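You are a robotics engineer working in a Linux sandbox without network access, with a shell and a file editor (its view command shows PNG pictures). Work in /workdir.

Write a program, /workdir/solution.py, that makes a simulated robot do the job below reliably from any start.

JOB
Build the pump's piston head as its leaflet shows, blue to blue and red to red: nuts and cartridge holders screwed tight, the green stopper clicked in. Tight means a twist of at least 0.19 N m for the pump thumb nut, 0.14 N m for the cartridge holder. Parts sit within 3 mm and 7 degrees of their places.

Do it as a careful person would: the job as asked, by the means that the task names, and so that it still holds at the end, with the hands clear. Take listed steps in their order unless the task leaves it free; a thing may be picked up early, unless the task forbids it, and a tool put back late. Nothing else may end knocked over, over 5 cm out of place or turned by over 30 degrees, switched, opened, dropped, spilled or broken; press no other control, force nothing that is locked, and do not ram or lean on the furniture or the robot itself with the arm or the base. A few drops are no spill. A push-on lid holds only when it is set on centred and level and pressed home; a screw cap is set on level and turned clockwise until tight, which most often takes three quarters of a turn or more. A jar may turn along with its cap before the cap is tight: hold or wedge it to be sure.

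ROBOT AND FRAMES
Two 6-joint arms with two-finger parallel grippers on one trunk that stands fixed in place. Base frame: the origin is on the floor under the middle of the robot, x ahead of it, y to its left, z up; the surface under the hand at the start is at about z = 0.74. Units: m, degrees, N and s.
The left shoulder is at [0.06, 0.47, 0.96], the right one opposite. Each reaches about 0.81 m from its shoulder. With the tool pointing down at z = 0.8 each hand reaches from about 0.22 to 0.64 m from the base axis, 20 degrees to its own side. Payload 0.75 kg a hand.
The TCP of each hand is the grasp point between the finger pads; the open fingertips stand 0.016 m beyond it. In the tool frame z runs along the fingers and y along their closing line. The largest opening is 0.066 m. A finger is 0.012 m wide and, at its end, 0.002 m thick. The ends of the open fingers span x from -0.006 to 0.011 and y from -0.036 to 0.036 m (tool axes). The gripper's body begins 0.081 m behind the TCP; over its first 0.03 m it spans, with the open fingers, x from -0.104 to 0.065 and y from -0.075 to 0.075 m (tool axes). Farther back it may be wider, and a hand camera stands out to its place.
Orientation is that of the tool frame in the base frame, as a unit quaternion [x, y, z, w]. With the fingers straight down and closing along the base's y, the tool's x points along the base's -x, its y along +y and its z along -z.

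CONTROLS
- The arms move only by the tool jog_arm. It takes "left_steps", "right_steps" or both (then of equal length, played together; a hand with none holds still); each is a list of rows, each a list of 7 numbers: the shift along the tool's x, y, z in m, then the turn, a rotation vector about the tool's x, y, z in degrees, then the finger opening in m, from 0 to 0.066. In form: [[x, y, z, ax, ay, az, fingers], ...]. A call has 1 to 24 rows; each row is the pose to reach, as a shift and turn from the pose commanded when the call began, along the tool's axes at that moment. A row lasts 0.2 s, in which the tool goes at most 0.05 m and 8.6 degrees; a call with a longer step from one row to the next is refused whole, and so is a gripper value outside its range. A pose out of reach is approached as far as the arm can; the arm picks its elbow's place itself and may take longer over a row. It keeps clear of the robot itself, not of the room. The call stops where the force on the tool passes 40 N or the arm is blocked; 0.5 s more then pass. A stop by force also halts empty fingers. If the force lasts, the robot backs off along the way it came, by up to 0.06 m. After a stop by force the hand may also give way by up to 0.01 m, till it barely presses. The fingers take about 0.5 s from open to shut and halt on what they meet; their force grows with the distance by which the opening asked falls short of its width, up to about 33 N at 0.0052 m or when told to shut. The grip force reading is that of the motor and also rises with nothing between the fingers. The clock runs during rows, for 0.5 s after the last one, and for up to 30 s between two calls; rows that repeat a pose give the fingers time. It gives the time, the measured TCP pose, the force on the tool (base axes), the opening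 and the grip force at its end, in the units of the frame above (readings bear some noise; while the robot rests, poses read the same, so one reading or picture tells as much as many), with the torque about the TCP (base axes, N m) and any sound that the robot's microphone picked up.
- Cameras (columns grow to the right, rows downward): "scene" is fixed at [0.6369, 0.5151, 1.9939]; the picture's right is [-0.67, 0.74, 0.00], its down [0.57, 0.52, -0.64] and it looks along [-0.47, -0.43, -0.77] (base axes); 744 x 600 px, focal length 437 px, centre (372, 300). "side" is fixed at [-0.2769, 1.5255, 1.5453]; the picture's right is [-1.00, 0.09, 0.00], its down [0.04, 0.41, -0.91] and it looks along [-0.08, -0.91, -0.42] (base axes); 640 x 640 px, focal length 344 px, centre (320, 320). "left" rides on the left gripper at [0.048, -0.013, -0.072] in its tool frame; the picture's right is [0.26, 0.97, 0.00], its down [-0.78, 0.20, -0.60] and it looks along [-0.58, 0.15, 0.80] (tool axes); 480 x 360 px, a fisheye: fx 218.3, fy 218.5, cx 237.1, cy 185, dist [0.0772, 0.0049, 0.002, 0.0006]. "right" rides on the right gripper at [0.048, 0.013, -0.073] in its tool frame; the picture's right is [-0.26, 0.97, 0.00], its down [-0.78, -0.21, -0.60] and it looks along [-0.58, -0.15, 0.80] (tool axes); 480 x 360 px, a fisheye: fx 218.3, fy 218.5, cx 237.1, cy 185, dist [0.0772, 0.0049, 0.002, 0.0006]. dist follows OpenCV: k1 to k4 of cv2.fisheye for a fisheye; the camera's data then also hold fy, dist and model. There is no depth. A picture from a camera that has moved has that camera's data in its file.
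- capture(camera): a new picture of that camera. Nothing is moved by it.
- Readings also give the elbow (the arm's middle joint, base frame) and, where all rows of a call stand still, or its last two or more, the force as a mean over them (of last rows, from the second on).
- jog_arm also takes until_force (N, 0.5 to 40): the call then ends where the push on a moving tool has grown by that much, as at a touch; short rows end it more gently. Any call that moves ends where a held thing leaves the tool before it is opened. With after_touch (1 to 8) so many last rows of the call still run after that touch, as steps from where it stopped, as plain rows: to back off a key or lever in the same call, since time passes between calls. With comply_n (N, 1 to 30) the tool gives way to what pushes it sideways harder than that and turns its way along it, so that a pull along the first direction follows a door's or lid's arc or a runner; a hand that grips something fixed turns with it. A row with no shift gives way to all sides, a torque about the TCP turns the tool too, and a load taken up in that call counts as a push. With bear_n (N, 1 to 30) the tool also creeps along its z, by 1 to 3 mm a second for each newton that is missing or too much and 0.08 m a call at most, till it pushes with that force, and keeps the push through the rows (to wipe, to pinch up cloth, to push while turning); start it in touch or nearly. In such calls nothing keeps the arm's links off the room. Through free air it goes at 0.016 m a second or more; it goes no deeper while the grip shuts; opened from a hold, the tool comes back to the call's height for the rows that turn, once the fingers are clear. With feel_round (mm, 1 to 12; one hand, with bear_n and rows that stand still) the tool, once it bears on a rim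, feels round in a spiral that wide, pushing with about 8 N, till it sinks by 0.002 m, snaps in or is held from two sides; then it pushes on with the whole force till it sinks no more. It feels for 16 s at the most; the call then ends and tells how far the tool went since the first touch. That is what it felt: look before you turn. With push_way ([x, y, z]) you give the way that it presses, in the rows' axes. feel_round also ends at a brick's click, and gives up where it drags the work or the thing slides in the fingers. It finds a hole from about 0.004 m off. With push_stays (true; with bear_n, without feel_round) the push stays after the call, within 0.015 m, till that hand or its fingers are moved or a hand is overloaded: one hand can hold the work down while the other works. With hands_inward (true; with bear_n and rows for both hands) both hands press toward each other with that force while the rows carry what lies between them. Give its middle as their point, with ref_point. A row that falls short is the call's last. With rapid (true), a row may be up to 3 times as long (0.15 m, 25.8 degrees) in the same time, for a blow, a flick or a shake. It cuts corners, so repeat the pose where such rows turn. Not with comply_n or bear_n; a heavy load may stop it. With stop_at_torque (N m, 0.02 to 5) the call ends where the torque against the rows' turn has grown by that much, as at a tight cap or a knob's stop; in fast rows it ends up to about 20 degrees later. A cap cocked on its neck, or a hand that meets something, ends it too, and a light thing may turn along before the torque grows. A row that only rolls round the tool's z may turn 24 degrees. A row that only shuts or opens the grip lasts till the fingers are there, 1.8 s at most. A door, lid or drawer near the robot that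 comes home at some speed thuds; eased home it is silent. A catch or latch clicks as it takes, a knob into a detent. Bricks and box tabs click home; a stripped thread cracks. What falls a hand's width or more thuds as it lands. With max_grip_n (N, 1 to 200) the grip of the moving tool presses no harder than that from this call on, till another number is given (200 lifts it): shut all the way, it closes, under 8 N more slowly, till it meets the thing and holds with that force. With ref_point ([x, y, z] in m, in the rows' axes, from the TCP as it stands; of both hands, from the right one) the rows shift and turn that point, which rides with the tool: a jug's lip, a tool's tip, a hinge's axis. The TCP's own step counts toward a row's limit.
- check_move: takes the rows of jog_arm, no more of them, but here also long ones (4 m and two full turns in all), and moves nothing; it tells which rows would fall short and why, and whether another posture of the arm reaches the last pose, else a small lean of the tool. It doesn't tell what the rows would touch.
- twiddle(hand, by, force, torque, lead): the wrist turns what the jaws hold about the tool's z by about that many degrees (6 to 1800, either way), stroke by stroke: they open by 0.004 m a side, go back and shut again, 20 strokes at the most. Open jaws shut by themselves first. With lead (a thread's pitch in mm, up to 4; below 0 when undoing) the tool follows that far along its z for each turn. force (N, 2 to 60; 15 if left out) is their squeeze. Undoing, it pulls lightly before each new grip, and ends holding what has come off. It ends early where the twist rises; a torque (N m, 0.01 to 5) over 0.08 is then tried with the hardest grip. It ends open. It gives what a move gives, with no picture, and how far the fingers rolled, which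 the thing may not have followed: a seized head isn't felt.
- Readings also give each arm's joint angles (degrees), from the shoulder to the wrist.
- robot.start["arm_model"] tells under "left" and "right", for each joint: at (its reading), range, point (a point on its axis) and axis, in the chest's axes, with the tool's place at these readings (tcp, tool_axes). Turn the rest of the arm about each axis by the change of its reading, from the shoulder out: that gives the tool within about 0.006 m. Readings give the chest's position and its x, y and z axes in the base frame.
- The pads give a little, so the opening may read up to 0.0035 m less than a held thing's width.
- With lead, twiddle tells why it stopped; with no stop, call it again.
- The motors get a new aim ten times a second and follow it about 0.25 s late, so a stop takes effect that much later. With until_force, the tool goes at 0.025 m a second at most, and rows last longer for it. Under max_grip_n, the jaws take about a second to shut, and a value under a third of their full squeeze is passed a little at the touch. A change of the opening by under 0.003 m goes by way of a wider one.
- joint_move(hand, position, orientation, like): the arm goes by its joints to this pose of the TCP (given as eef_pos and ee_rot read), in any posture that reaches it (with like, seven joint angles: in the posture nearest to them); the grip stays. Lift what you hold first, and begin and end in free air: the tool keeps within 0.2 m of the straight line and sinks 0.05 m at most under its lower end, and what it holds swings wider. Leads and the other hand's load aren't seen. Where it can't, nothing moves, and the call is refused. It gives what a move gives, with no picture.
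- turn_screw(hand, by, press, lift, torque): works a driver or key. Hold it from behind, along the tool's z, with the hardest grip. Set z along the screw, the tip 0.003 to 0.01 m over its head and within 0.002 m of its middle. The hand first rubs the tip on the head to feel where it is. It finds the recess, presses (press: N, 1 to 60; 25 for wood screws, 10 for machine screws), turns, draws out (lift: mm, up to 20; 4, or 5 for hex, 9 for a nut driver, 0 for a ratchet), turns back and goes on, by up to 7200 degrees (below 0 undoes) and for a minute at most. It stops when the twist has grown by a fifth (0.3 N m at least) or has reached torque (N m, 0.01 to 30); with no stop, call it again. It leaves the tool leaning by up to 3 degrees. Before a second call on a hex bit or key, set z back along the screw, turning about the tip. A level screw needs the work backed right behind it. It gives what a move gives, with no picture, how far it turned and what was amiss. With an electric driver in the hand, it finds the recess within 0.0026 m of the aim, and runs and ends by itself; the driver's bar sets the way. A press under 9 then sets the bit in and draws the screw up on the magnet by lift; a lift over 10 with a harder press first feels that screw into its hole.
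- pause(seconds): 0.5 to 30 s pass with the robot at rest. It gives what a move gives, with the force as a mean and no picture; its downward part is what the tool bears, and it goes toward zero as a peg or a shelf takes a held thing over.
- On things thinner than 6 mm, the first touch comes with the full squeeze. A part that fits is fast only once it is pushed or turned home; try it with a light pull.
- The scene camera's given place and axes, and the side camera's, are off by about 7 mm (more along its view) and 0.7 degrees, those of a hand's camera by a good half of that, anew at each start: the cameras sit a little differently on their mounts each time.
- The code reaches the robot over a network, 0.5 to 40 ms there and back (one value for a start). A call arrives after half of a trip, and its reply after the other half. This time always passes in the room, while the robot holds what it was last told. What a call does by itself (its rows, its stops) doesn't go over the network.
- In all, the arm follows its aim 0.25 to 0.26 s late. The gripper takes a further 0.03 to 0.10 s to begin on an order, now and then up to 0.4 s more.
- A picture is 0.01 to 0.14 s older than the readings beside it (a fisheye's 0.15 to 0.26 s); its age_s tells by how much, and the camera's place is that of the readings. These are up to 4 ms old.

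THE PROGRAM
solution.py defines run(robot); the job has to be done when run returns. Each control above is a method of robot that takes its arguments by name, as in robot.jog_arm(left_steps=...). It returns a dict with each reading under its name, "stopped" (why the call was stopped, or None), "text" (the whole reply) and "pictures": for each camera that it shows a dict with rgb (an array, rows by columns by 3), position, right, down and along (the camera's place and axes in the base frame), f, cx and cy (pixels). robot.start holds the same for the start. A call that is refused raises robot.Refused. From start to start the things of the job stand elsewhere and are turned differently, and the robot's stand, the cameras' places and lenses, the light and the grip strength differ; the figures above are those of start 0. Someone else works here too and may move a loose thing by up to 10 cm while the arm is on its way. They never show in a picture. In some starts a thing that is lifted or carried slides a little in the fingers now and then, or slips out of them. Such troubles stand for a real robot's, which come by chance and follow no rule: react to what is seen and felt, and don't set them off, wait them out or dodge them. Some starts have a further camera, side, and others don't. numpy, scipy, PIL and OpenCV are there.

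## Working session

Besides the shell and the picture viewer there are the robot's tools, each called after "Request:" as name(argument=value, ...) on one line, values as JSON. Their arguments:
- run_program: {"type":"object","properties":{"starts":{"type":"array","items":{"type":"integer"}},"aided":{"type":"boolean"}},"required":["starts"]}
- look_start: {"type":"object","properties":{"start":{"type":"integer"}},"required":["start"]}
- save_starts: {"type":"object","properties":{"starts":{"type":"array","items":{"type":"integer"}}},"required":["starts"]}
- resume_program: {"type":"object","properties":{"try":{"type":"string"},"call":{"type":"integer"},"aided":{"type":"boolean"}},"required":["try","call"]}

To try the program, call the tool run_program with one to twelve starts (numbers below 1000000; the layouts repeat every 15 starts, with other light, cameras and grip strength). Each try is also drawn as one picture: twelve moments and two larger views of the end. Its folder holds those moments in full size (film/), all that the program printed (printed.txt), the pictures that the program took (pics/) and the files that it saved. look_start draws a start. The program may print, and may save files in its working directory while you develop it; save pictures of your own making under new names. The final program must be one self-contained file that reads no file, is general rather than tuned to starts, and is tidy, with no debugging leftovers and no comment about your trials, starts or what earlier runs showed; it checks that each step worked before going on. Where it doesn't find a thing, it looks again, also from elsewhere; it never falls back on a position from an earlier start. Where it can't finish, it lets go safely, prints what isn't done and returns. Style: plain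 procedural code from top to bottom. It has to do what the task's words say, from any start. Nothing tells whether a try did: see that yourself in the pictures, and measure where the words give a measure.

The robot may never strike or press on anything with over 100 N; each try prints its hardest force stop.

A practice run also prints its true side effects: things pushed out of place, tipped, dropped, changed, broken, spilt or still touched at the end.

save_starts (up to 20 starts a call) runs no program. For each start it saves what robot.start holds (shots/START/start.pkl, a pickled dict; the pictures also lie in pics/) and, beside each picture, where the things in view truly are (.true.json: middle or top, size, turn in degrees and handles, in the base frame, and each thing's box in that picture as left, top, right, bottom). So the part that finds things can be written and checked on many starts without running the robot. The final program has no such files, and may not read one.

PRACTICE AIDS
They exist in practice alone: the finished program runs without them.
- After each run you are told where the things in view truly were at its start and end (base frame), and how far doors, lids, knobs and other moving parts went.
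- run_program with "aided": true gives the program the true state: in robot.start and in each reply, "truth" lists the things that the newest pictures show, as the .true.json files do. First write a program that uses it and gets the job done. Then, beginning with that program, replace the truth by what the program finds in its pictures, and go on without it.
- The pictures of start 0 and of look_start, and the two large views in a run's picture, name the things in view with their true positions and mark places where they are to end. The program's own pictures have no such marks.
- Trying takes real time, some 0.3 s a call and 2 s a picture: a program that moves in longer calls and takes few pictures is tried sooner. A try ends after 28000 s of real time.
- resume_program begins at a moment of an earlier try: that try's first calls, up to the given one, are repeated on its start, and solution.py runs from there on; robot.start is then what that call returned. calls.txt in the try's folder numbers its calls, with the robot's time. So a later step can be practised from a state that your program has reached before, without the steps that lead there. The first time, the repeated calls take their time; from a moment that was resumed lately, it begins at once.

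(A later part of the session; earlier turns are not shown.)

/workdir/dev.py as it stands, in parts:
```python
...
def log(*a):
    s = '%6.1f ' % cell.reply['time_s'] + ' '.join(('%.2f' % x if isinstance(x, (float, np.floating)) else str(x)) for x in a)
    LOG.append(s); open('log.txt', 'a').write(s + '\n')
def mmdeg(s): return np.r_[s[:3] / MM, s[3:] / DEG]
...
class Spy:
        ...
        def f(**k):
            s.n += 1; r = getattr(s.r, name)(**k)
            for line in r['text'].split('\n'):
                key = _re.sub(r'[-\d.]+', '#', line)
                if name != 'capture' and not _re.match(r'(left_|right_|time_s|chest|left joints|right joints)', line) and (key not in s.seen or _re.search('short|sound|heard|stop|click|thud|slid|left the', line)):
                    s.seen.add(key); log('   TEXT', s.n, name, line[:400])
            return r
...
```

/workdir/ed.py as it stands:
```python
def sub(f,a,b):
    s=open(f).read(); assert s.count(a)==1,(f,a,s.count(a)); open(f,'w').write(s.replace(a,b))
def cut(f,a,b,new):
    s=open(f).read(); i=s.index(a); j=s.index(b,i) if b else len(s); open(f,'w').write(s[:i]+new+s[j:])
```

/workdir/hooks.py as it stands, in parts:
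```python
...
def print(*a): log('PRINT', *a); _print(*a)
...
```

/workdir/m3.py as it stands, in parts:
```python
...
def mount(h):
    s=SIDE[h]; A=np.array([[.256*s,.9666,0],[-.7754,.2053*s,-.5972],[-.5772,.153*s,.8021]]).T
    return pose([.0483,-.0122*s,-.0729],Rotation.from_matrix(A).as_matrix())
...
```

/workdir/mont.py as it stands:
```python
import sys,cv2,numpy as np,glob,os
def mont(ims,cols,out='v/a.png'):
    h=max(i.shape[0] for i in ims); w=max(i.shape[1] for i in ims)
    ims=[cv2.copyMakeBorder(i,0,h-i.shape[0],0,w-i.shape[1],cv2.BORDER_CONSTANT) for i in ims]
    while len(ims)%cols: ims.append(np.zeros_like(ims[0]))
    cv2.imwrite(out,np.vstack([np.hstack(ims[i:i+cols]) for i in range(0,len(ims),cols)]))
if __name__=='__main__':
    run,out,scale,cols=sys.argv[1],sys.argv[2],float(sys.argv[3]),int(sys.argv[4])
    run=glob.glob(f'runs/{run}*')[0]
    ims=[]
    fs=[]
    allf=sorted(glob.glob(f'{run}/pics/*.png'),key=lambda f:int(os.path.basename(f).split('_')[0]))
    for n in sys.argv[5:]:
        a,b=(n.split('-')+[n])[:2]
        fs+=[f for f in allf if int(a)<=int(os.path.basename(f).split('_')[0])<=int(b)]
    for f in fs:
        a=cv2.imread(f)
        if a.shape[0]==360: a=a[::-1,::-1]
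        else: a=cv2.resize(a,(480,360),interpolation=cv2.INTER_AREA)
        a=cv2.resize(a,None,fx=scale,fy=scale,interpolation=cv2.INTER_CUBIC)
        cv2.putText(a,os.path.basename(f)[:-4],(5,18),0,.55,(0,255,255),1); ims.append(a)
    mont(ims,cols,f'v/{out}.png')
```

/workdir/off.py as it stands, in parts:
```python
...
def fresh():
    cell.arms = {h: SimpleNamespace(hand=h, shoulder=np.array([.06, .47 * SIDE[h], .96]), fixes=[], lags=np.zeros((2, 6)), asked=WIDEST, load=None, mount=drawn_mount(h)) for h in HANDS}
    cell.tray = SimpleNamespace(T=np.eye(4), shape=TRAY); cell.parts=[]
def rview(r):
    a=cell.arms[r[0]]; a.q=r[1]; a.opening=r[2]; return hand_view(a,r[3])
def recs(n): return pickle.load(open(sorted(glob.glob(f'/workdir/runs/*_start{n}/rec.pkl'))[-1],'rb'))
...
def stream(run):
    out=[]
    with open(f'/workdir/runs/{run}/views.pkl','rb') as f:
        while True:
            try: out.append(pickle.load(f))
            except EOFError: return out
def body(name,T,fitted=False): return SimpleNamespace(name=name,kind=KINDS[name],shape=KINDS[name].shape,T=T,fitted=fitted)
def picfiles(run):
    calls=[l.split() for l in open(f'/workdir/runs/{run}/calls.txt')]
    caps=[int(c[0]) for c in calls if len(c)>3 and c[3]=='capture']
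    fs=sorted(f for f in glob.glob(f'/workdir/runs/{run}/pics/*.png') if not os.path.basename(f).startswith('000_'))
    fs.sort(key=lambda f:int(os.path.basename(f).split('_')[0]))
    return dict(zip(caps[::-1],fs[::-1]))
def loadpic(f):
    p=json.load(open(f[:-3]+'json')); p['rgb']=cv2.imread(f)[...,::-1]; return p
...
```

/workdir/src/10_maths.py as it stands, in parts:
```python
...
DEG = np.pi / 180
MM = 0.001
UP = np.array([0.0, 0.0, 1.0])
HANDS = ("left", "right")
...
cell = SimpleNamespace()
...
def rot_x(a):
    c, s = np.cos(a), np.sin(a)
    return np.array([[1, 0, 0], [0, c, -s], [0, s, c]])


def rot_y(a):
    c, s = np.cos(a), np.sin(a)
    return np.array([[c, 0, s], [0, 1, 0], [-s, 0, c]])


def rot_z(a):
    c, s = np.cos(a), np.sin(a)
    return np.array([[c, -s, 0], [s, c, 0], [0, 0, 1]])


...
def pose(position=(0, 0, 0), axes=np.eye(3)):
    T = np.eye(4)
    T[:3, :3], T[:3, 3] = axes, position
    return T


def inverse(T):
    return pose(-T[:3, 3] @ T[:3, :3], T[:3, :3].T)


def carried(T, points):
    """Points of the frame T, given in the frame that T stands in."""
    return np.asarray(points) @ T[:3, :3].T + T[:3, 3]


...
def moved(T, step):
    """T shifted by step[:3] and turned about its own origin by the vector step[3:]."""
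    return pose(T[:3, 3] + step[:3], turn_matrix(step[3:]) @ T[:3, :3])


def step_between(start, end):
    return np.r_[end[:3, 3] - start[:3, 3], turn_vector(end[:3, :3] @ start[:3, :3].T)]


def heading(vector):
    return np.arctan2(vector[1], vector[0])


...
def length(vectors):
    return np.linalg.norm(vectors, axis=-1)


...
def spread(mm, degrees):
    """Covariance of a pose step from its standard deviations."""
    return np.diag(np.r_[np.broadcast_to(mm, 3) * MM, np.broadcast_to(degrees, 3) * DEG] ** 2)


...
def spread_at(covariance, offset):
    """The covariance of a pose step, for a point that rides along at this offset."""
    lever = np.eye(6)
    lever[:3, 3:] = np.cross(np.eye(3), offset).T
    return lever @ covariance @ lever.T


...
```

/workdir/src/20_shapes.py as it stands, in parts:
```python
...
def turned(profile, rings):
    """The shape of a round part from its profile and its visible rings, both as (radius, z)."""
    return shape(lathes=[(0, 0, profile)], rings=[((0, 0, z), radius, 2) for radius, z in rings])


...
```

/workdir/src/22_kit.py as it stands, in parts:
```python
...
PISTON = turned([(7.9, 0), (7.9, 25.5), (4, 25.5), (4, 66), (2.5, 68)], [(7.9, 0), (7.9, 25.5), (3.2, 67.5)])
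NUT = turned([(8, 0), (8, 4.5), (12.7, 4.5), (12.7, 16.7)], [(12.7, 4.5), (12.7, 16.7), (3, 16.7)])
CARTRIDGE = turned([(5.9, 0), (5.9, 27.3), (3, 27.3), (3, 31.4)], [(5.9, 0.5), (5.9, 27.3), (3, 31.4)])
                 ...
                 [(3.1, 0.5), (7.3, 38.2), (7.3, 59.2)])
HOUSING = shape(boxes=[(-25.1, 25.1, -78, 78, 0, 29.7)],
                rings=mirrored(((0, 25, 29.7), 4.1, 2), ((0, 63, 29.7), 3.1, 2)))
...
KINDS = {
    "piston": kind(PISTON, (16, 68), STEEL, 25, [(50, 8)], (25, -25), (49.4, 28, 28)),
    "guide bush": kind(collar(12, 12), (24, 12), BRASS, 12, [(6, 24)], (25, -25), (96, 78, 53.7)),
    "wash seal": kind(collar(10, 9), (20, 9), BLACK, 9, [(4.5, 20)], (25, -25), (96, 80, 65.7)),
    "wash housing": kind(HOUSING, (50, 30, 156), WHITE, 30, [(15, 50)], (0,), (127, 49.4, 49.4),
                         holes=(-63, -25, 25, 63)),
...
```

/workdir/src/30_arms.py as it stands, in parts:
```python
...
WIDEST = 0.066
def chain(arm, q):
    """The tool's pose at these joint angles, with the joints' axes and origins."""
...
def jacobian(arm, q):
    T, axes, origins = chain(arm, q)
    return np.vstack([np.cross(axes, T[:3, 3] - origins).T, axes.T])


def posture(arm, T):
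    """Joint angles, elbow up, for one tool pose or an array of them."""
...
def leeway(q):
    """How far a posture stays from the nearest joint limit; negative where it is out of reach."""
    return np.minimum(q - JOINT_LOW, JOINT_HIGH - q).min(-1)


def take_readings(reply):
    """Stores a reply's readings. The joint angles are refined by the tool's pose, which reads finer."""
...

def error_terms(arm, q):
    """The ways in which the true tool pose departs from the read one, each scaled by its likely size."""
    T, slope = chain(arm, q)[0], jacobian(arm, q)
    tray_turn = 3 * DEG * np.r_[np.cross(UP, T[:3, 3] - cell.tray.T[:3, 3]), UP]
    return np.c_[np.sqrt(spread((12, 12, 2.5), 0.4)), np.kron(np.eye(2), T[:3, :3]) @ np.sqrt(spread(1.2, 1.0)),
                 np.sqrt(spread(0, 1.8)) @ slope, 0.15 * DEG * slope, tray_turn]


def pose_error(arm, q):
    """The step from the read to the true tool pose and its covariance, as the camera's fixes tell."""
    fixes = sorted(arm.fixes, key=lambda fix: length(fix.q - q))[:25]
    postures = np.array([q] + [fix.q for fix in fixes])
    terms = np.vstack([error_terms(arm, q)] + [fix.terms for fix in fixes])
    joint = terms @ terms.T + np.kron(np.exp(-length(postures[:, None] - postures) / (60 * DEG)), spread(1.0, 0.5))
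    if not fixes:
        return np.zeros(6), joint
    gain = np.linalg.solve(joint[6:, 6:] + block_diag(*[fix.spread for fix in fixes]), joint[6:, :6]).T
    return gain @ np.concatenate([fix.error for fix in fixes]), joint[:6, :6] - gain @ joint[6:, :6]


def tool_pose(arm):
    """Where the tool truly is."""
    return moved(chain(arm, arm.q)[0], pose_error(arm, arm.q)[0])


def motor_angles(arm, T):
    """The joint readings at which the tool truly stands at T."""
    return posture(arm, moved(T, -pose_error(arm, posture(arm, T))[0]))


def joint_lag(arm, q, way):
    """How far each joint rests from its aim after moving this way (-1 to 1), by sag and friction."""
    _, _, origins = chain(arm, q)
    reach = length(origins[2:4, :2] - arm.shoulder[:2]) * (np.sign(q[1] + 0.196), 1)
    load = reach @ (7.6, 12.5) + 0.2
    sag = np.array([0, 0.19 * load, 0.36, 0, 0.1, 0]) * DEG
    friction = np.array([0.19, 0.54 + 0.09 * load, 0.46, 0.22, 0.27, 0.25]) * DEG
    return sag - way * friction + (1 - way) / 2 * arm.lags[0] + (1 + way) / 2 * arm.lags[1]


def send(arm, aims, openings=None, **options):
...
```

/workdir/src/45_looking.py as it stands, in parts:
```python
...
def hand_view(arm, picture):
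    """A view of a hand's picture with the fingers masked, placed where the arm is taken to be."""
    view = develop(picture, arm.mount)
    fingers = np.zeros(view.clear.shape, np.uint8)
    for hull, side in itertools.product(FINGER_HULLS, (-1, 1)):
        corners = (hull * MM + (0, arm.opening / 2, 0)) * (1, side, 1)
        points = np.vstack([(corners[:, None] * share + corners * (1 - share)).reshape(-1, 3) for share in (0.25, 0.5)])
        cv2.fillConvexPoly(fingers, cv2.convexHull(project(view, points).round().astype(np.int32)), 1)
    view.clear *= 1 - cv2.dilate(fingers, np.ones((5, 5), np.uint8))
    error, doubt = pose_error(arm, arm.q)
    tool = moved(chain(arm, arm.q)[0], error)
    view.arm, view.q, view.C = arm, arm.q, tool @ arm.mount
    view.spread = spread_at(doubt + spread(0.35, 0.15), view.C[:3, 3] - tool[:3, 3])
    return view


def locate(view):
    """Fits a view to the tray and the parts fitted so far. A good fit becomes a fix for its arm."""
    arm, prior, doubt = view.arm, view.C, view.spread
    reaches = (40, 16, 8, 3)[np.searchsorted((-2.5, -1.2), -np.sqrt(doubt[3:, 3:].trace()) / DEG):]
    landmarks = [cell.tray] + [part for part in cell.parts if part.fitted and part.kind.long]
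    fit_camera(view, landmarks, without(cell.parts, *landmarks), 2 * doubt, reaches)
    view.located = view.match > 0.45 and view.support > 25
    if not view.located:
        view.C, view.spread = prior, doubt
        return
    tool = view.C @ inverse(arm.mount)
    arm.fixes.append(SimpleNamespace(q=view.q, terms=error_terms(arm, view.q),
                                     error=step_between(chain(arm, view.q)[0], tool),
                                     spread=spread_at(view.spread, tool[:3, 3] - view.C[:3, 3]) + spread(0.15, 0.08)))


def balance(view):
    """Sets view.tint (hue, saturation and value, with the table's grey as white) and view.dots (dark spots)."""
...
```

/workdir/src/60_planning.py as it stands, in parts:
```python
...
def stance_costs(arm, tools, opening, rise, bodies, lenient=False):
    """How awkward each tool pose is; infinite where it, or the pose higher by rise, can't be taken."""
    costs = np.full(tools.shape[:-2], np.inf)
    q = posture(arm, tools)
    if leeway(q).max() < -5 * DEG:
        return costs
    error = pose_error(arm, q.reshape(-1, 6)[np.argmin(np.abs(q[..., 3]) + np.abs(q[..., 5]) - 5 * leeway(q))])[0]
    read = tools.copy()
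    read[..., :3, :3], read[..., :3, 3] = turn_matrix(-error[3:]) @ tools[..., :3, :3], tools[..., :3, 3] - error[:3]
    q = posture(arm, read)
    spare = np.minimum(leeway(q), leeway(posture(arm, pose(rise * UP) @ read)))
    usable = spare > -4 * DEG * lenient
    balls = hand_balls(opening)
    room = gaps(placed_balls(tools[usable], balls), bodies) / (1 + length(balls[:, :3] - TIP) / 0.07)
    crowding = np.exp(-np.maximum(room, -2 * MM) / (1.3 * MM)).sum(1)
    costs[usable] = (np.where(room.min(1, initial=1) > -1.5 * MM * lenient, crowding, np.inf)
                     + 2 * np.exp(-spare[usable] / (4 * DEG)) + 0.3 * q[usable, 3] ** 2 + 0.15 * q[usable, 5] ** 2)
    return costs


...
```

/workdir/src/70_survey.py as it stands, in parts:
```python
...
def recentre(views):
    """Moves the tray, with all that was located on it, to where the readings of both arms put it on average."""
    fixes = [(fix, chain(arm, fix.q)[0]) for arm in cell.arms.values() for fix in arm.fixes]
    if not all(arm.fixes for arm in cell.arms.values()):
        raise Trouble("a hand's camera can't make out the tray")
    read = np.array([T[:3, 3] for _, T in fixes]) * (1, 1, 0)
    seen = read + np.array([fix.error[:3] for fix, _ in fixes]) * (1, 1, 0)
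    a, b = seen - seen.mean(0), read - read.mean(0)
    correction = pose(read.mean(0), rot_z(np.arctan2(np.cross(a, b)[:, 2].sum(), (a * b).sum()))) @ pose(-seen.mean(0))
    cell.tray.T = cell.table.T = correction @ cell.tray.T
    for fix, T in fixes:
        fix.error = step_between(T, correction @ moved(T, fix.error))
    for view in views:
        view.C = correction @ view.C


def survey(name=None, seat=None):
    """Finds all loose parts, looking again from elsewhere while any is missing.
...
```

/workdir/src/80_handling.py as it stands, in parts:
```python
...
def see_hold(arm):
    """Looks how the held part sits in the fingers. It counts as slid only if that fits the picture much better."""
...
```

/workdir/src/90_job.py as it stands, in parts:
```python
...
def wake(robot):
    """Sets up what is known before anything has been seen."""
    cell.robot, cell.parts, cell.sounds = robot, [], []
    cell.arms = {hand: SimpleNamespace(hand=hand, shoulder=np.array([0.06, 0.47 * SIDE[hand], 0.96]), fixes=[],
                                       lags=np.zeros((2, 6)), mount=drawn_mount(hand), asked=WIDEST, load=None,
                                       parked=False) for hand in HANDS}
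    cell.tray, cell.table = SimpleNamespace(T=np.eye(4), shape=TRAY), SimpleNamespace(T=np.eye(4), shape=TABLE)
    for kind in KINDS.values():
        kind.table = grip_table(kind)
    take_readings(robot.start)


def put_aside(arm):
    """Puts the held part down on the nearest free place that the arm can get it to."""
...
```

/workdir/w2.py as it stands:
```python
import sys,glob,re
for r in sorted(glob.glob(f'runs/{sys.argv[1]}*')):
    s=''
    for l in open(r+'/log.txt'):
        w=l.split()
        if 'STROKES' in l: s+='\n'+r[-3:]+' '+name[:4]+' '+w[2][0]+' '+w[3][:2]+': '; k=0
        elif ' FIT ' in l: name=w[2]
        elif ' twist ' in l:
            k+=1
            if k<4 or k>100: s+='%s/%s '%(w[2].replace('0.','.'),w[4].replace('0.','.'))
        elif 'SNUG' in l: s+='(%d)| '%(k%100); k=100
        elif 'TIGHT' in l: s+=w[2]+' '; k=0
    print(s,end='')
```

View /workdir/v/a.png

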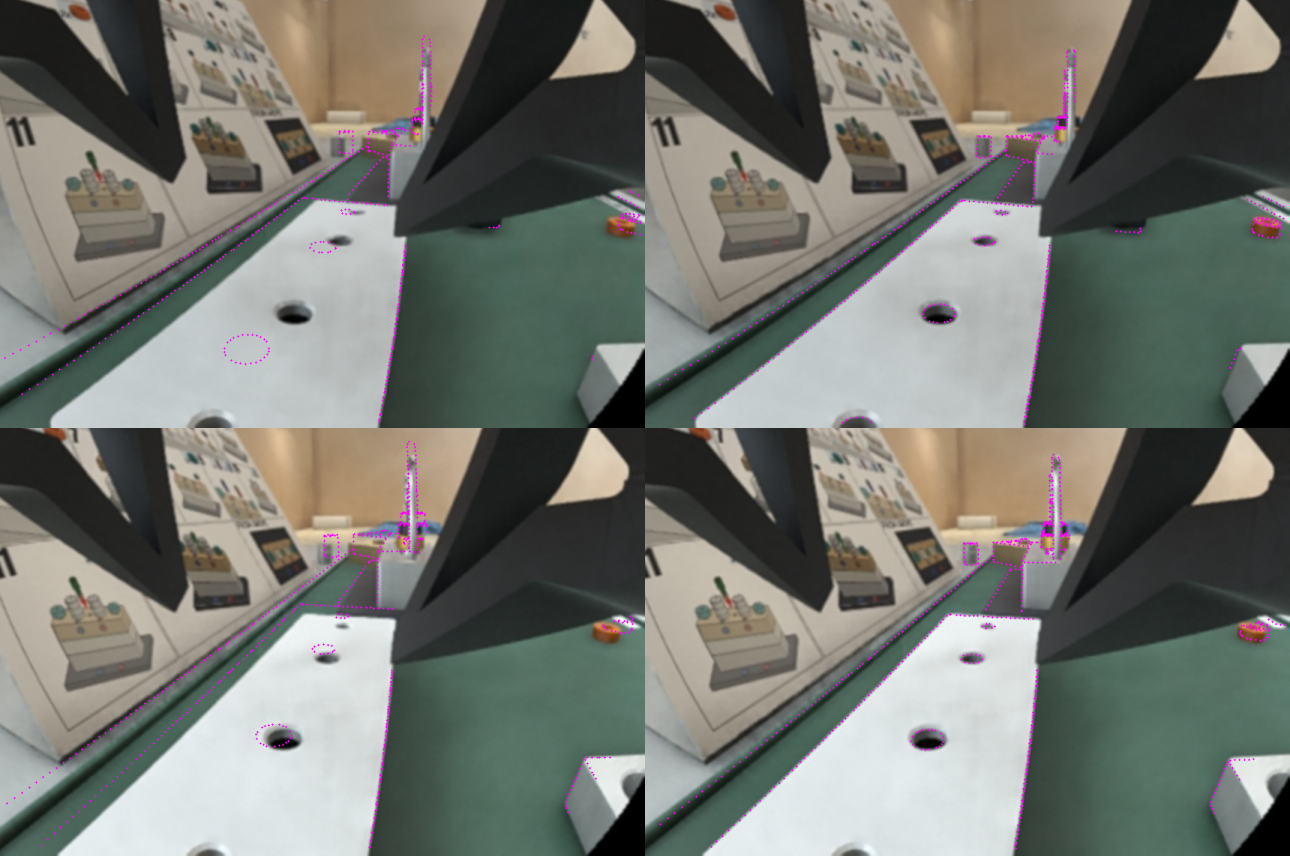

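```bash
cd /workdir && cat > e3.py <<'EOF'
from off import *
import glob
def gather():
    S=[]
    for run in sorted(glob.glob('runs/01[5-8]_*')+glob.glob('runs/02[1-9]_*')):
        st=sorted(glob.glob(run+'/stock_*.pkl'),key=lambda f:int(f.split('_')[-1][:-4]))
        if not st or int(st[0].split('_')[-1][:-4])>100 or not os.path.exists(run+'/views.pkl'): continue
        s0=pickle.load(open(st[0],'rb')); fresh()
        for h in HANDS:
            a=cell.arms[h]; F=[]
            for n,hh,C,q,m in s0['views']:
                if hh==h: F.append((q,step_between(chain(a,q)[0],C@inverse(m)),spread(.6,.15),'sv',n,False))
            for d in stream(run[5:]):
                if d['hand']==h and not np.allclose(d['C'],d.get('C0',0)) and not (run[-2:]=='51' and d['nv']>40) and not (run[-2:]=='47' and d['nv']>56):
                    T=d['C']@inverse(d['mount']); F.append((d['q'],step_between(chain(a,d['q'])[0],T),spread_at(d['spread'],T[:3,3]-d['C'][:3,3])+spread(.15,.08),d['tag'],d['n'],d['tag']=='hold' and KINDS[d['name']].long>0))
            if len(F)>14: S.append((run[5:],h,s0['tray'],F))
    return S
def frames(arm,q):
    T,axes,origins=chain(arm,q); w=rot_z(q[0]); u=w@rot_y(q[1]); f=w@rot_y(q[1]+q[2]-np.pi/2); f2=f@rot_x(q[3]); h=f2@rot_y(q[4])
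    return T,axes,origins,[np.eye(3),w,u,f,f2,h,T[:3,:3]],[arm.shoulder,arm.shoulder,arm.shoulder,origins[2],origins[3],origins[3],T[:3,3]]
def torques(arm,q,heavy=False):
    T,axes,origins=chain(arm,q); g=-UP*9.8
    ms=[(0.9,(origins[1]+origins[2])/2,2),(0.75,(origins[2]+origins[3])/2,3),(0.75,carried(T,(0.01,0,-0.11)),6),(0.33*heavy,T[:3,3],6)]
    return sum(np.r_[(np.cross(p-origins,m*g)*axes).sum(1)[:k],np.zeros(6-k)] for m,p,k in ms)
def basis(arm,q,heavy=False):
    T,axes,origins,R,O=frames(arm,q); J=jacobian(arm,q); B={}; tau=torques(arm,q,heavy)
    for i,(r,o) in enumerate(zip(R,O)):
        for k in range(3):
            B['t%d%s'%(i,'xyz'[k])]=np.r_[r[:,k],0,0,0]*MM; B['r%d%s'%(i,'xyz'[k])]=np.r_[np.cross(r[:,k],T[:3,3]-o),r[:,k]]*DEG
    for j in range(6):
        B['sin%d'%j]=J[:,j]*np.sin(q[j])*DEG; B['cos%d'%j]=J[:,j]*np.cos(q[j])*DEG
        if j: B['flex%d'%j]=J[:,j]*tau[j]*DEG; B['play%d'%j]=J[:,j]*np.tanh(tau[j]/(0.01 if j==5 else 0.05))*DEG
    return B
if __name__=='__main__':
    S=gather(); print(len(S),sum(len(s[3]) for s in S)); fresh(); D=[]
    for run,h,tray,F in S:
        a=cell.arms[h]; names=list(basis(a,F[0][0]))
        A=np.vstack([np.array(list(basis(a,f[0],f[5]).values())).T for f in F]); y=np.concatenate([f[1] for f in F]); Q=np.array([f[0] for f in F])
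        N=block_diag(*[f[2] for f in F])+np.kron(np.exp(-length(Q[:,None]-Q)/(60*DEG)),spread(.6,.25)); W=np.linalg.solve(N,A)
        D.append((h,A.T@W,W.T@y))
    k=len(names); var=np.ones(k); mu={h:np.zeros(k) for h in HANDS}; vm=np.ones(k)
    for it in range(400):
        acc=np.zeros(k); am=np.zeros(k)
        for h in HANDS:
            P=np.diag(1/vm); b=np.zeros(k); L=[]
            for hh,H,g in D:
                if hh==h: C=np.linalg.inv(H+np.diag(1/var)); L.append((C,H,g)); P=P+H-H@C@H; b+=g-H@C@g
            Cm=np.linalg.inv(P); mu[h]=Cm@b; am+=mu[h]**2+np.diag(Cm)
            for C,H,g in L: m=C@(g-H@mu[h]); acc+=m**2+np.diag(C+C@H@Cm@H@C)
        var=acc/len(D)+1e-6; vm=am/2+1e-6
    for i,n in enumerate(names):
        lim=0.35 if n[0]=='t' else 0.1
        if max(np.sqrt(var[i]),abs(mu['left'][i]),abs(mu['right'][i]))>lim: print(n,'sd %.2f mean %.2f %.2f'%(np.sqrt(var[i]),mu['left'][i],mu['right'][i]),end=' | ')
EOF
time python3 e3.py
```

```text
14 678
t0x sd 2.89 mean 0.00 0.00 | t0y sd 3.00 mean 0.34 0.60 | r0y sd 0.23 mean -0.00 -0.00 | t0z sd 0.45 mean 0.00 0.01 | r0z sd 0.36 mean 0.18 0.01 | t1x sd 1.88 mean 0.00 -0.00 | t1y sd 0.84 mean 0.00 0.04 | r1y sd 0.13 mean 0.00 -0.00 | t1z sd 0.45 mean 0.00 0.01 | r1z sd 0.36 mean 0.18 0.01 | t2y sd 0.84 mean 0.00 0.04 | r2y sd 0.13 mean 0.00 -0.00 | r3x sd 1.36 mean -0.52 -0.24 | t3y sd 0.84 mean 0.00 0.04 | r3y sd 0.14 mean 0.13 0.18 | r4x sd 1.36 mean -0.52 -0.24 | r4y sd 1.07 mean -0.00 -0.00 | t4z sd 0.06 mean 0.40 -0.09 | r5x sd 1.65 mean 0.00 -0.00 | r5y sd 1.07 mean -0.00 -0.00 | t5z sd 1.02 mean -0.00 -0.01 | t6x sd 0.46 mean -0.00 -0.00 | r6x sd 0.11 mean 0.00 0.00 | r6y sd 0.07 mean -0.12 -0.05 | r6z sd 1.65 mean 0.00 -0.00 | cos0 sd 0.29 mean 0.00 -0.00 | cos1 sd 0.09 mean 0.04 0.13 | play1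 sd 0.13 mean 0.00 -0.00 | sin2 sd 0.02 mean -0.15 -0.09 | play2 sd 0.14 mean 0.13 0.18 | cos3 sd 0.04 mean -0.21 0.12 | flex5 sd 0.80 mean -0.01 0.01 | 
real	0m1.849s
user	0m2.607s
sys	0m0.044s
```

```bash
cd /workdir && cat > e4.py <<'EOF'
from e3 import *
S=gather(); fresh(); rows=[]
SD=dict(t0x=3,t0y=3,t0z=.7,r0x=.1,r0y=.23,r0z=.5,t1x=1.9,t1y=1.5,r2y=.2,r3y=.25,r4x=2,r5y=1.5,r6z=2.3,t5z=1,t6x=.5,t6y=.5,t6z=.5,r6x=.15,r6y=.15,cos0=.3)
for run,h,tray,F in S:
    a=cell.arms[h]
    A=np.vstack([np.array([basis(a,f[0])[n]*s for n,s in SD.items()]).T if 0 else (lambda B:np.array([B[n]*s for n,s in SD.items()]).T)(basis(a,f[0])) for f in F]); y=np.concatenate([f[1] for f in F]); Q=np.array([f[0] for f in F])
    N=block_diag(*[f[2] for f in F])+np.kron(np.exp(-length(Q[:,None]-Q)/(30*DEG)),spread(.6,.25)); W=np.linalg.solve(N,A)
    m=np.linalg.solve(A.T@W+np.eye(len(SD)),W.T@y); r=(y-A@m).reshape(-1,6)
    print(run[-2:],h[0],len(F),' '.join('%s %.1f'%(n,v*s) for (n,s),v in zip(SD.items(),m) if abs(v*s)>(1.5 if n[0]=='t' else .4)))
    for f,e in zip(F,r): rows.append((length(e[:3])/MM,run[-2:],h[0],f[3],f[4],mmdeg(e).round(1),(np.sqrt(np.diag(f[2]))[:3]/MM).round(1),(f[0]/DEG).round()))
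rows.sort(key=lambda r:-r[0]); print(np.percentile([r[0] for r in rows],(50,90,99)))
for r in rows[:10]: print(*r[1:])
EOF
python3 e4.py | sed 's/  */ /g'
```

```text
45 l 55 r0z 0.6 r4x -1.6 r5y 0.7 r6z 1.0
45 r 44 t0x 3.3 t0y -2.1 r0z -0.7 t1x -2.4 r4x 2.4 r5y -0.9 r6z -3.4 t5z -1.8
46 l 61 t0x -4.3 r4x -1.0 r5y -1.8
46 r 40 t0x -2.8 t0y 3.9 r4x -1.2 r5y -1.1
47 l 61 r0z 1.1 t1x -2.9 t1y -1.9 r4x -4.0 r5y -1.7 r6z 0.9
48 l 78 t0x 2.1 t1x 1.6 r5y 0.9 r6z 0.9
48 r 30 r6z 1.0
51 l 25 t0x -2.8 t0y 5.9 r0z 0.5 t1x -2.4 r4x -3.7 r5y -2.8 r6z -6.6
51 r 33 t0x 3.1 t0y 6.9 r0z 0.5 t1y 3.6 r4x -3.1 r5y 1.4 r6z 1.6 cos0 -0.5
52 l 60 t0y 1.7 r0z 0.6 r4x -1.9 r5y -1.5 r6z 1.5
52 r 47 t0y 3.6 r4x -0.8 r5y -1.1 r6z -0.8
53 l 59 t0x 2.0 t0y -3.3 r4x 1.7 r5y 1.3 r6z 0.8
53 r 40 t0x -2.5 t1x -1.6 r4x -1.5 r5y -0.9 r6z -1.8
56 l 45 t0x 5.9 r0z 1.2 t1x 1.9 r4x -3.6 r5y 2.3 r6z 3.2
[0.78 1.62 3.33]
45 r see 99 [-3.1 -6.3 0.3 1.5 -3.2 0. ] [0.9 1.2 1.1] [ 50. 27. 109. 26. 48. -108.]
47 l see 45 [-0. -5.1 0.2 0.5 -0.4 0.6] [0.3 0.4 0.4] [-15. 18. 111. 0. 32. 7.]
47 l see 62 [ 0.5 -4.8 0.8 0.1 -0.3 0.2] [0.3 0.4 0.5] [ -7. 17. 113. -7. 33. 23.]
56 l see 191 [-1.5 -3.4 3. 0.1 0.4 0.5] [0.4 0.8 0.6] [-56. 15. 130. 22. 32. -94.]
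47 l see 175 [-2.3 -0.6 3.1 1.2 0.2 0.5] [0.4 0.4 0.8] [-62. 37. 88. 4. 41. -2.]
46 l sv 19 [-1.2 0.9 3.3 -0.4 0.2 -0.2] [0.6 0.6 0.6] [-10. 42. 53. 1. 92. 1.]
52 l sv 19 [-2.1 -1.6 -2.2 0.6 -0.4 0.2] [0.6 0.6 0.6] [-10. 42. 52. 2. 92. -2.]
47 l hold 161 [-1. 0.2 -3.1 -0.3 0.3 -0.1] [1.2 1.2 1.2] [-28. 49. 46. -29. 74. 70.]
51 r see 115 [-3.1 1.1 -0.2 -0.2 -0.4 0.1] [0.2 0.4 0.4] [ 62. 52. 61. -26. 50. 67.]
47 l hold 163 [-1. 0.1 -3.1 -0.3 0.4 -0. ] [1.1 1.1 1.1] [-28. 49. 49. -30. 71. 72.]
```

```bash
cd /workdir && cat > e5.py <<'EOF'
from e3 import *
S=gather(); fresh()
def new_terms(arm,q):
    T,slope=chain(arm,q)[0],jacobian(arm,q)
    tray_turn = 3 * DEG * np.r_[np.cross(UP, T[:3, 3] - cell.tray.T[:3, 3]), UP]
    return np.c_[np.sqrt(spread((12,12,1.5),.15)),np.kron(np.eye(2),rot_z(q[0]))@np.sqrt(spread((2,2,0),.1)),np.kron(np.eye(2),T[:3,:3])@np.sqrt(spread(.8,.2)),slope*np.array([.5,.25,.25,2.7,2.2,3])*DEG,tray_turn]
def test(tf,ell,mm,dg,p=1):
    E=[];M=[];ll=0
    for run,h,tray,F in S:
        a=cell.arms[h]; cell.tray.T=tray; A=np.vstack([tf(a,f[0]) for f in F]); y=np.concatenate([f[1] for f in F]); Q=np.array([f[0] for f in F])
        K=A@A.T+block_diag(*[f[2] for f in F])+np.kron(np.exp(-(length(Q[:,None]-Q)/(ell*DEG))**p),spread(mm,dg)); L=np.linalg.cholesky(K); z=np.linalg.solve(L,y)
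        for i,f in enumerate(F):
            if f[3]!='sv': s=slice(6*i,6*i+6); E.append(L[s,s]@z[s]); M.append(length(z[s])); ll+=-.5*z[s]@z[s]-np.log(np.diag(L)[s]).sum()
    E=np.array(E); print(tf.__name__,ell,mm,dg,p,'ll %.0f'%ll,'mm',np.percentile(length(E[:,:3]),(50,90,99,100))/MM,'deg',np.percentile(length(E[:,3:]),(50,90,99))/DEG,'maha',np.percentile(M,(50,90,99)))
test(error_terms,60,1,.5)
for a in ((60,1,.5),(60,.6,.25),(30,.6,.25),(60,1,.25),(20,.5,.15),(60,.8,.15)): test(new_terms,*a)
EOF
python3 e5.py
```

```text
error_terms 60 1 0.5 1 ll 19886 mm [0.7  2.4  6.47 8.54] deg [0.17 0.46 1.3 ] maha [1.62 3.47 5.59]
new_terms 60 1 0.5 1 ll 20238 mm [ 0.64  1.74  3.59 10.98] deg [0.16 0.43 1.23] maha [1.42 2.93 5.29]
new_terms 60 0.6 0.25 1 ll 20392 mm [ 0.66  1.77  3.6  11.09] deg [0.17 0.44 1.2 ] maha [1.97 3.96 7.26]
new_terms 30 0.6 0.25 1 ll 20429 mm [ 0.66  1.77  3.62 11.04] deg [0.16 0.43 1.16] maha [1.75 3.46 6.35]
new_terms 60 1 0.25 1 ll 20528 mm [ 0.66  1.8   3.68 11.02] deg [0.16 0.44 1.18] maha [1.61 3.27 6.42]
new_terms 20 0.5 0.15 1 ll 20443 mm [ 0.67  1.76  3.78 11.07] deg [0.17 0.44 1.15] maha [1.9  3.79 7.01]
new_terms 60 0.8 0.15 1 ll 20487 mm [ 0.67  1.8   3.74 11.05] deg [0.17 0.44 1.18] maha [1.92 3.75 7.65]
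```

```bash
cd /workdir && cat > p1.py <<'EOF'
from ed import *
f='src/30_arms.py'
cut(f,'def error_terms','def joint_lag','''def error_terms(arm, q):
    """The ways in which the true tool pose departs from the read one, each scaled by its likely size."""
    T = chain(arm, q)[0]
    tray_turn = 3 * DEG * np.r_[np.cross(UP, T[:3, 3] - cell.tray.T[:3, 3]), UP]
    return np.c_[jacobian(arm, q) * (0.5, 0.25, 0.25, 2.7, 2.2, 3) * DEG, np.sqrt(spread((12, 12, 1.5), 0.15)), tray_turn,
                 np.kron(np.eye(2), rot_z(q[0])) @ np.sqrt(spread((2, 2, 0), 0.1)),
                 np.kron(np.eye(2), T[:3, :3]) @ np.sqrt(spread(0.8, 0.25))]


def local_errors(postures, others):
    """The covariance of those errors that only similar postures share."""
    return np.kron(np.exp(-length(postures[:, None] - others) / (60 * DEG)), spread(1.0, 0.3))


def weigh_fixes(arm):
    """Prepares an arm's camera fixes for pose_error; to be called whenever they change."""
    arm.postures = np.reshape([fix.q for fix in arm.fixes], (-1, 6))
    arm.terms = np.vstack([error_terms(arm, q) for q in [arm.q, *arm.postures]])[6:]
    arm.precision = np.linalg.inv(arm.terms @ arm.terms.T + local_errors(arm.postures, arm.postures)
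                                  + block_diag(np.zeros((0, 0)), *[fix.spread for fix in arm.fixes]))
    arm.weights = arm.precision @ np.ravel([fix.error for fix in arm.fixes])


def shared_errors(arm, q):
    """The covariance of the error at a posture with those at the arm's fixes."""
    return error_terms(arm, q) @ arm.terms.T + local_errors(q[None], arm.postures)


def pose_error(arm, q):
    """The step from the read to the true tool pose, as the camera's fixes tell."""
    return shared_errors(arm, q) @ arm.weights


def pose_doubt(arm):
    """The covariance of the true tool pose."""
    terms, shared = error_terms(arm, arm.q), shared_errors(arm, arm.q)
    return terms @ terms.T + local_errors(arm.q[None], arm.q[None]) - shared @ arm.precision @ shared.T


def tool_pose(arm):
    """Where the tool truly is."""
    return moved(chain(arm, arm.q)[0], pose_error(arm, arm.q))


def motor_angles(arm, T):
    """The joint readings at which the tool truly stands at T."""
    q = posture(arm, T)
    for _ in range(3):
        q = posture(arm, moved(T, -pose_error(arm, q)))
    return q


''')
f='src/45_looking.py'
sub(f,'''    error, doubt = pose_error(arm, arm.q)
    tool = moved(chain(arm, arm.q)[0], error)
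''','''    tool = tool_pose(arm)
''')
sub(f,'spread_at(doubt + spread(0.35, 0.15)','spread_at(pose_doubt(arm) + spread(0.35, 0.15)')
sub(f,'''SimpleNamespace(q=view.q, terms=error_terms(arm, view.q),
                                     error=step_between(chain(arm, view.q)[0], tool),
                                     spread=spread_at(view.spread, tool[:3, 3] - view.C[:3, 3]) + spread(0.15, 0.08)))
''','''SimpleNamespace(q=view.q, error=step_between(chain(arm, view.q)[0], tool),
                                     spread=spread_at(view.spread, tool[:3, 3] - view.C[:3, 3]) + spread(0.15, 0.08)))
    weigh_fixes(arm)
''')
f='src/70_survey.py'
sub(f,'''        view.C = correction @ view.C
''','''        view.C = correction @ view.C
    for arm in cell.arms.values():
        weigh_fixes(arm)
''')
f='src/90_job.py'
sub(f,'''    take_readings(robot.start)
''','''    take_readings(robot.start)
    for arm in cell.arms.values():
        weigh_fixes(arm)
''')
f='src/60_planning.py'
cut(f,'    error = pose_error(arm, q.reshape','    usable = spare','''    typical = q.reshape(-1, 6)[np.argmin(np.abs(q[..., 3]) + np.abs(q[..., 5]) - 5 * leeway(q))]
    # The arm's error counts as a shift of the wrist and as offsets of its three joints.
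    shift, offsets = np.linalg.solve(np.c_[np.eye(6, 3), jacobian(arm, typical)[:, 3:]],
                                     pose_error(arm, typical)).reshape(2, 3)
    q, higher = (posture(arm, pose(up * UP - shift) @ tools) - np.r_[0, 0, 0, offsets] for up in (0, rise))
    spare = np.minimum(leeway(q), leeway(higher))
''')
sub('dev.py','pose_error(arm, arm.q)[0]','pose_error(arm, arm.q)')
sub('off.py','cell.parts=[]\ndef rview','cell.parts=[]\n    for a in cell.arms.values(): a.q=np.ones(6); weigh_fixes(a)\ndef rview')
EOF
cp -r src src_018 && python3 p1.py && cat > e6.py <<'EOF'
# replay of locate with the present error model
from off import *
for run in sys.argv[1:]:
    s0=pickle.load(open(sorted(glob.glob(f'runs/{run}/stock_*.pkl'),key=lambda f:int(f.split('_')[-1][:-4]))[0],'rb')); files=picfiles(run); fresh(); cell.tray.T=s0['tray']; R=[]; t0=time.time()
    for n,h,C,q,m in s0['views']:
        a=cell.arms[h]; a.q,a.opening,a.mount=q,WIDEST,m; v=hand_view(a,loadpic(files[n])); C0=v.C; locate(v); R.append((n,v,C0,C))
    for d in stream(run):
        a=cell.arms[d['hand']]; a.q,a.opening,a.mount=d['q'],d['opening'],d['mount']; cell.parts=[body(*p) for p in d['parts']]+[body(d['name'],d['prior'])]
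        v=hand_view(a,loadpic(files[d['n']])); C0=v.C; locate(v); R.append((-d['nv'],v,C0,d['C']))
    print(run,len(R),'%.0f s'%(time.time()-t0))
    for n,v,C0,C in R:
        j,e=mmdeg(step_between(C0,v.C)),mmdeg(step_between(C,v.C))
        if length(e[:3])>2 or (n<0 and length(j[:3])>3.5) or not v.located: print(' ',n,'jump',j.round(1),'vs old',e[:3].round(1),'%.2f/%d'%(v.match,v.support))
EOF
python3 e6.py 018_start51 018_start45 018_start47 018_start52 | sed 's/  */ /g'
```

```text
018_start51 60 2 s
 15 jump [ 2. -0.4 -0.3 -0.2 0.1 -0.2] vs old [ 5.7 -0.7 3.3] 0.79/201
 19 jump [-0.3 0.3 -0.6 -0. 0. 0.1] vs old [1.8 1. 0.7] 0.79/125
 38 jump [ 0.2 -0.1 0.1 0.3 -0.1 -0.1] vs old [-0. 3. -1.4] 0.89/95
 -9 jump [-0.1 -1.3 -0.2 0.4 -0.2 0.3] vs old [ 2.9 -1.6 0.4] 0.84/205
 -12 jump [ 0.4 0. -0.5 0.3 0.1 0.3] vs old [ 1.7 -1. 0.9] 0.82/346
 -17 jump [ 2.5 0.6 0.1 -0. 0.4 -0.1] vs old [ 8.9 -1.7 1.4] 0.66/205
 -21 jump [ 1. 1.2 0.7 -0.2 0.5 -0.1] vs old [3.3 1. 0.1] 0.87/93
 -41 jump [-0.9 -0.7 0.6 0.5 -0.6 0.3] vs old [8.8 7.1 5.2] 0.73/130
 -42 jump [ 0.3 0.1 -0.4 0. 0.2 -0.1] vs old [7.2 5.2 5. ] 0.65/133
018_start45 99 4 s
 -9 jump [-0.6 0.4 3.4 0.2 0.3 0.2] vs old [-0.2 0. 0.1] 0.64/100
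 -13 jump [-1.5 -6.5 3.5 0.2 -0.1 -0.3] vs old [6.7 5.3 2.2] 0.75/59
 -37 jump [ 1.3 1.6 0.5 -0.2 -0.2 0.3] vs old [1.5 0.4 2.1] 0.76/365
 -38 jump [-0.1 0.1 0.1 0.1 0.1 -0. ] vs old [1.4 0.6 2.5] 0.98/57
 -39 jump [-0.2 0. -0. -0. -0.1 -0. ] vs old [1.5 0.5 2.4] 0.97/58
 -56 jump [ 0.6 0.5 -0.4 -0.1 0.2 0.2] vs old [3. 0.7 0.7] 0.83/272
018_start47 79 3 s
 15 jump [ 1.3 -1.1 -1.7 0.8 -0.2 -0.1] vs old [ 3.6 1. -0.2] 0.85/111
 19 jump [-0.2 -0. -0. -0.2 0.1 0.1] vs old [2.1 1.6 0.5] 0.94/96
 -1 jump [-1.5 1.6 0. 0. -0.5 0.6] vs old [0.1 8.5 0.6] 0.78/226
 -5 jump [ 0.4 -0.3 1.2 -0.1 0.2 0. ] vs old [0.2 7.2 1.1] 0.77/212
 -9 jump [-0.5 -0.1 0.4 0.2 0. 0.2] vs old [2.5 3.2 2.1] 0.69/283
 -17 jump [-0.3 -0.3 -0.3 0.2 -0.3 0.1] vs old [ 0.2 2.8 -0.9] 0.92/102
 -21 jump [-0.1 0.8 -0.4 0.2 -0.4 -0.1] vs old [-0.5 2.1 0.3] 0.81/166
 -26 jump [ 0.1 0.2 -0. 0.1 -0. -0.1] vs old [1.2 0.3 3.6] 0.97/48
 -27 jump [ 0.1 0.2 0.1 0. 0.1 -0.1] vs old [1.2 0.5 3.6] 0.97/48
 -57 jump [ 2. 0.6 -0.7 -0.2 0.6 -0.1] vs old [ 0.1 4.4 -0.4] 0.69/352
018_start52 107 4 s
 -1 jump [-0.1 2. 0. 0.1 -0.3 0.1] vs old [ 0.1 3.9 -0.4] 0.89/201
 -17 jump [ 0. 0.7 1.2 -0.3 0.2 -0.6] vs old [-0.3 2.6 -0.2] 0.58/67
 -25 jump [ 0.6 0.2 -0.2 -0.1 0.1 0.2] vs old [ 0.8 2.7 -0.6] 0.73/185
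 -49 jump [-1.7 -1.4 1. 0.5 -0.5 -0.2] vs old [1. 2.6 2.6] 0.53/65
```

```bash
cd /workdir && cat runs/*/log.txt runs/*/printed.txt 2>/dev/null | grep -i "short\|reach" | grep -v "WORKED\|PRINT\|Looking\|Gave\|hands are" | sed 's/^ *[0-9.]* *//; s/[0-9][0-9.]*/#/g' | sort | uniq -c | sort -rn | head -8 | cut -c1-330; python3 w2.py 018 | cut -c1-150
```

```text
     13 -# # # ["# robot's body (mine #)", "# robot's body (mine #)", 'every row is in reach']
     13 (#, -#, #) # # every row is in reach
      5 # # ["# robot's body (mine #)", "# robot's body (mine #)", 'every row is in reach']
      3 TEXT # check_move right hand would fall short: row # (row #: the arm would meet the robot's body; short by # m and # degrees; no clear posture reaches the last pose from here; it does with the tool turned by [-#, #, -#] degrees about the base axes)
      3 (#, -#, #) # # right hand would fall short: row # (row #: the arm would meet the robot's body; short by # m and # degrees; no clear posture reaches the last pose from here; it does with the tool turned by [-#, #, -#] degrees about the base axes)
      2 TEXT # check_move right hand would fall short: row # (row #: the arm can't take that pose from this posture; short by # m and # degrees; another posture of the arm reaches the last pose)
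      2 TEXT # check_move every row is in reach
      2 (#, -#, #) # # right hand would fall short: row # (row #: the arm can't take that pose from this posture; short by # m and # degrees; another posture of the arm reaches the last pose)

t45 thum l 20: .19/.08 .20/.08 .20/.10 (16)| -.52/-.46 .49/.42 .40/.34 .37/.32 .33/.27 .09/.03 .20/.14 .30/.25 .47/.43 .61/.57 True 
t45 thum r 25: .19/.18 .20/.20 .16/.16 (16)| -.40/-.40 .59/.54 .60/.56 True 
t45 cart l 45: .34/.24 .37/.24 .35/.22 (7)| -.19/-.11 .59/.34 .66/.42 True 
t45 cart r 40: .25/.21 .28/.22 .23/.18 (9)| -.17/-.14 .53/.41 .41/.30 True 
t46 thum l 30: .27/.04 .35/.15 .28/.07 (16)| -.16/-.14 .60/.51 .53/.43 True 
t46 thum r 30: .17/.12 .18/.09 .14/.09 (16)| -.32/-.28 .71/.62 .73/.64 True 
t46 cart l 35: .36/.17 .32/.14 .37/.15 (10)| -.04/.04 .48/.37 .46/.36 True 
t46 cart r 30: .18/.11 .18/.09 .17/.08 (10)| -.24/-.18 .33/.20 .34/.21 .37/.26 .42/.31 True 
t47 thum l 25: .22/.12 .23/.13 .20/.11 (13)| -.12/-.11 .45/.36 .38/.29 .32/.23 .32/.22 .40/.32 .60/.52 True 
t47 thum l 40: .21/.15 .21/.18 .15/.16 
t48 thum l 25: .23/.11 .23/.13 .21/.12 (17)| -.38/-.28 -.15/-.18 .35/.24 .45/.37 .58/.50 True 
t48 thum r 45: .15/.03 .33/.18 .34/.21 (24)| -.29/-.28 .64/.48 .67/.54 True 
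t48 cart l 35: .26/.15 .29/.18 .27/.17 (9)| -.18/-.15 .48/.34 .52/.40 True 
t48 cart l 35: .27/.18 .18/.09 .22/.13 (13)| -.28/-.27 .47/.36 .62/.51 True 
t52 thum l 25: .25/.08 .31/.10 .30/.08 (16)| -.16/-.14 .44/.31 .49/.37 True 
t52 thum r 30: .20/.12 .22/.15 .20/.13 (16)| -.16/-.12 .43/.37 .42/.36 .32/.26 .35/.29 .25/.20 .24/.18 -.12/-.15 .21/.15 .48/.43 .45/.41 True 
t52 cart l 45: .36/.17 .35/.16 .39/.19 (8)| -.11/-.10 .48/.30 .44/.28 True 
t52 cart r 30: .25/.19 .21/.13 .20/.11 (9)| .12/.07 .46/.35 .42/.32 True 
t53 thum l 30: .26/.14 .22/.13 .27/.17 (15)| -.32/-.30 .16/.07 .45/.36 .49/.39 True 
t53 thum r 35: .21/.08 .29/.11 .20/.10 (15)| -.39/-.36 .58/.44 .50/.38 True 
t53 cart l 40: .36/.22 .36/.16 .30/.12 (8)| -.11/-.08 .61/.45 .64/.47 True 
t53 cart r 30: .21/.11 .22/.10 .24/.10 (9)| .02/.02 .52/.42 .44/.36 True 
```

```bash
cd /workdir && cat > p2.py <<'EOF'
from ed import *
f='src/22_kit.py'
cut(f,'NUT = turned','HOUSING =','''NUT = turned([(8, 0), (8, 4.9), (12.7, 4.9), (12.7, 16.7)], [(12.7, 4.9), (12.7, 16.7), (3, 16.7)])
CARTRIDGE = turned([(5.9, 0), (5.9, 27.5), (3, 27.5), (3, 31.5)], [(5.7, 0.7), (5.9, 27.5), (3, 31.5)])
HOLDER = turned([(12.9, 0), (12.9, 37.1)], [(12.9, 0.4), (12.9, 37.1), (11.6, 38), (1.7, 37.9)])
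STOPPER = turned([(2.8, 0), (3.3, 7.4), (4.7, 7.4), (4.7, 38), (7.3, 38), (7.3, 58.4)],
                 [(2.8, 0), (4.7, 7.4), (7.3, 38), (7.3, 58.4), (5.8, 59.7)])
''')
EOF
python3 p2.py; cat > e7.py <<'EOF'
# entry bias with refitted holds: estimated foot position when it has just entered (camera-forward, sideways)
from off import *
import re
out={}; pat=sys.argv[1]; which=sys.argv[2].split(',')
def look(arm): return VIEW
for run in sorted(glob.glob('runs/'+pat)):
    run=run[5:]; ent={}; last=None
    for l in open(f'runs/{run}/log.txt'):
        m=re.search(r' hold v(\d+)',l)
        if m: last=int(m[1]); ent[last]=[]
        elif 'WORKED' in l: last=None
        m=re.search(r'(press|sink \d+) \[([^]]*)\]',l)
        if m and last: ent[last].append(np.array(m[2].split(),float))
    s0=pickle.load(open(sorted(glob.glob(f'runs/{run}/stock_*.pkl'),key=lambda f:int(f.split('_')[-1][:-4]))[0],'rb')); files=picfiles(run); fresh(); cell.tray.T=s0['tray']; setbase=lambda: None
    for n,h,C,q,m in s0['views']:
        a=cell.arms[h]; a.q,a.opening,a.mount=q,WIDEST,m; locate(hand_view(a,loadpic(files[n])))
    prev=None
    for d in stream(run):
        a=cell.arms[d['hand']]; a.q,a.opening,a.mount=d['q'],d['opening'],d['mount']; p=body(d['name'],d['prior']); cell.parts=[body(*p) for p in d['parts']]+[p]
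        VIEW=v=hand_view(a,loadpic(files[d['n']])); locate(v)
        if d['tag']=='hold' and any(w in d['name'] for w in which):
            balance(v); a.load=p; a.width=a.opening
            if prev!='hold': a.hold=a.mount@inverse(d['C'])@d['prior']; a.hold_spread=spread((1.2,.7,1),(1.5,2,1))
            see_hold(a); k=p.kind; E=[e for e in ent.get(d['nv'],[]) if e[2]<(k.seat_z+k.entry)/MM-4]
            if E:
                R=cell.tray.T[:3,:3].T; fw=rot_z(heading(R@(p.T-v.C)[:3,3]))[:2,:2]; sh=(R@(p.T-d['T'])[:3,3])/MM
                out.setdefault(d['name'],[]).append('%s v%d old %s new %s'%(run[-2:],d['nv'],(E[0][:2]@fw).round(1),((E[0][:2]+sh[:2])@fw).round(1)))
        prev=d['tag']
for k,v in out.items(): print(k,' | '.join(v))
EOF
python3 e7.py '018_*' stopper,holder,nut,cartridge | sed 's/  */ /g; s/\[ /[/g'
```

```text
Traceback (most recent call last):
  File "/workdir/e7.py", line 24, in <module>
    see_hold(a); k=p.kind; E=[e for e in ent.get(d['nv'],[]) if e[2]<(k.seat_z+k.entry)/MM-4]
    ~~~~~~~~^^^
  File "<string>", line 1338, in see_hold
  File "<string>", line 785, in look
AttributeError: 'types.SimpleNamespace' object has no attribute 'robot'
```

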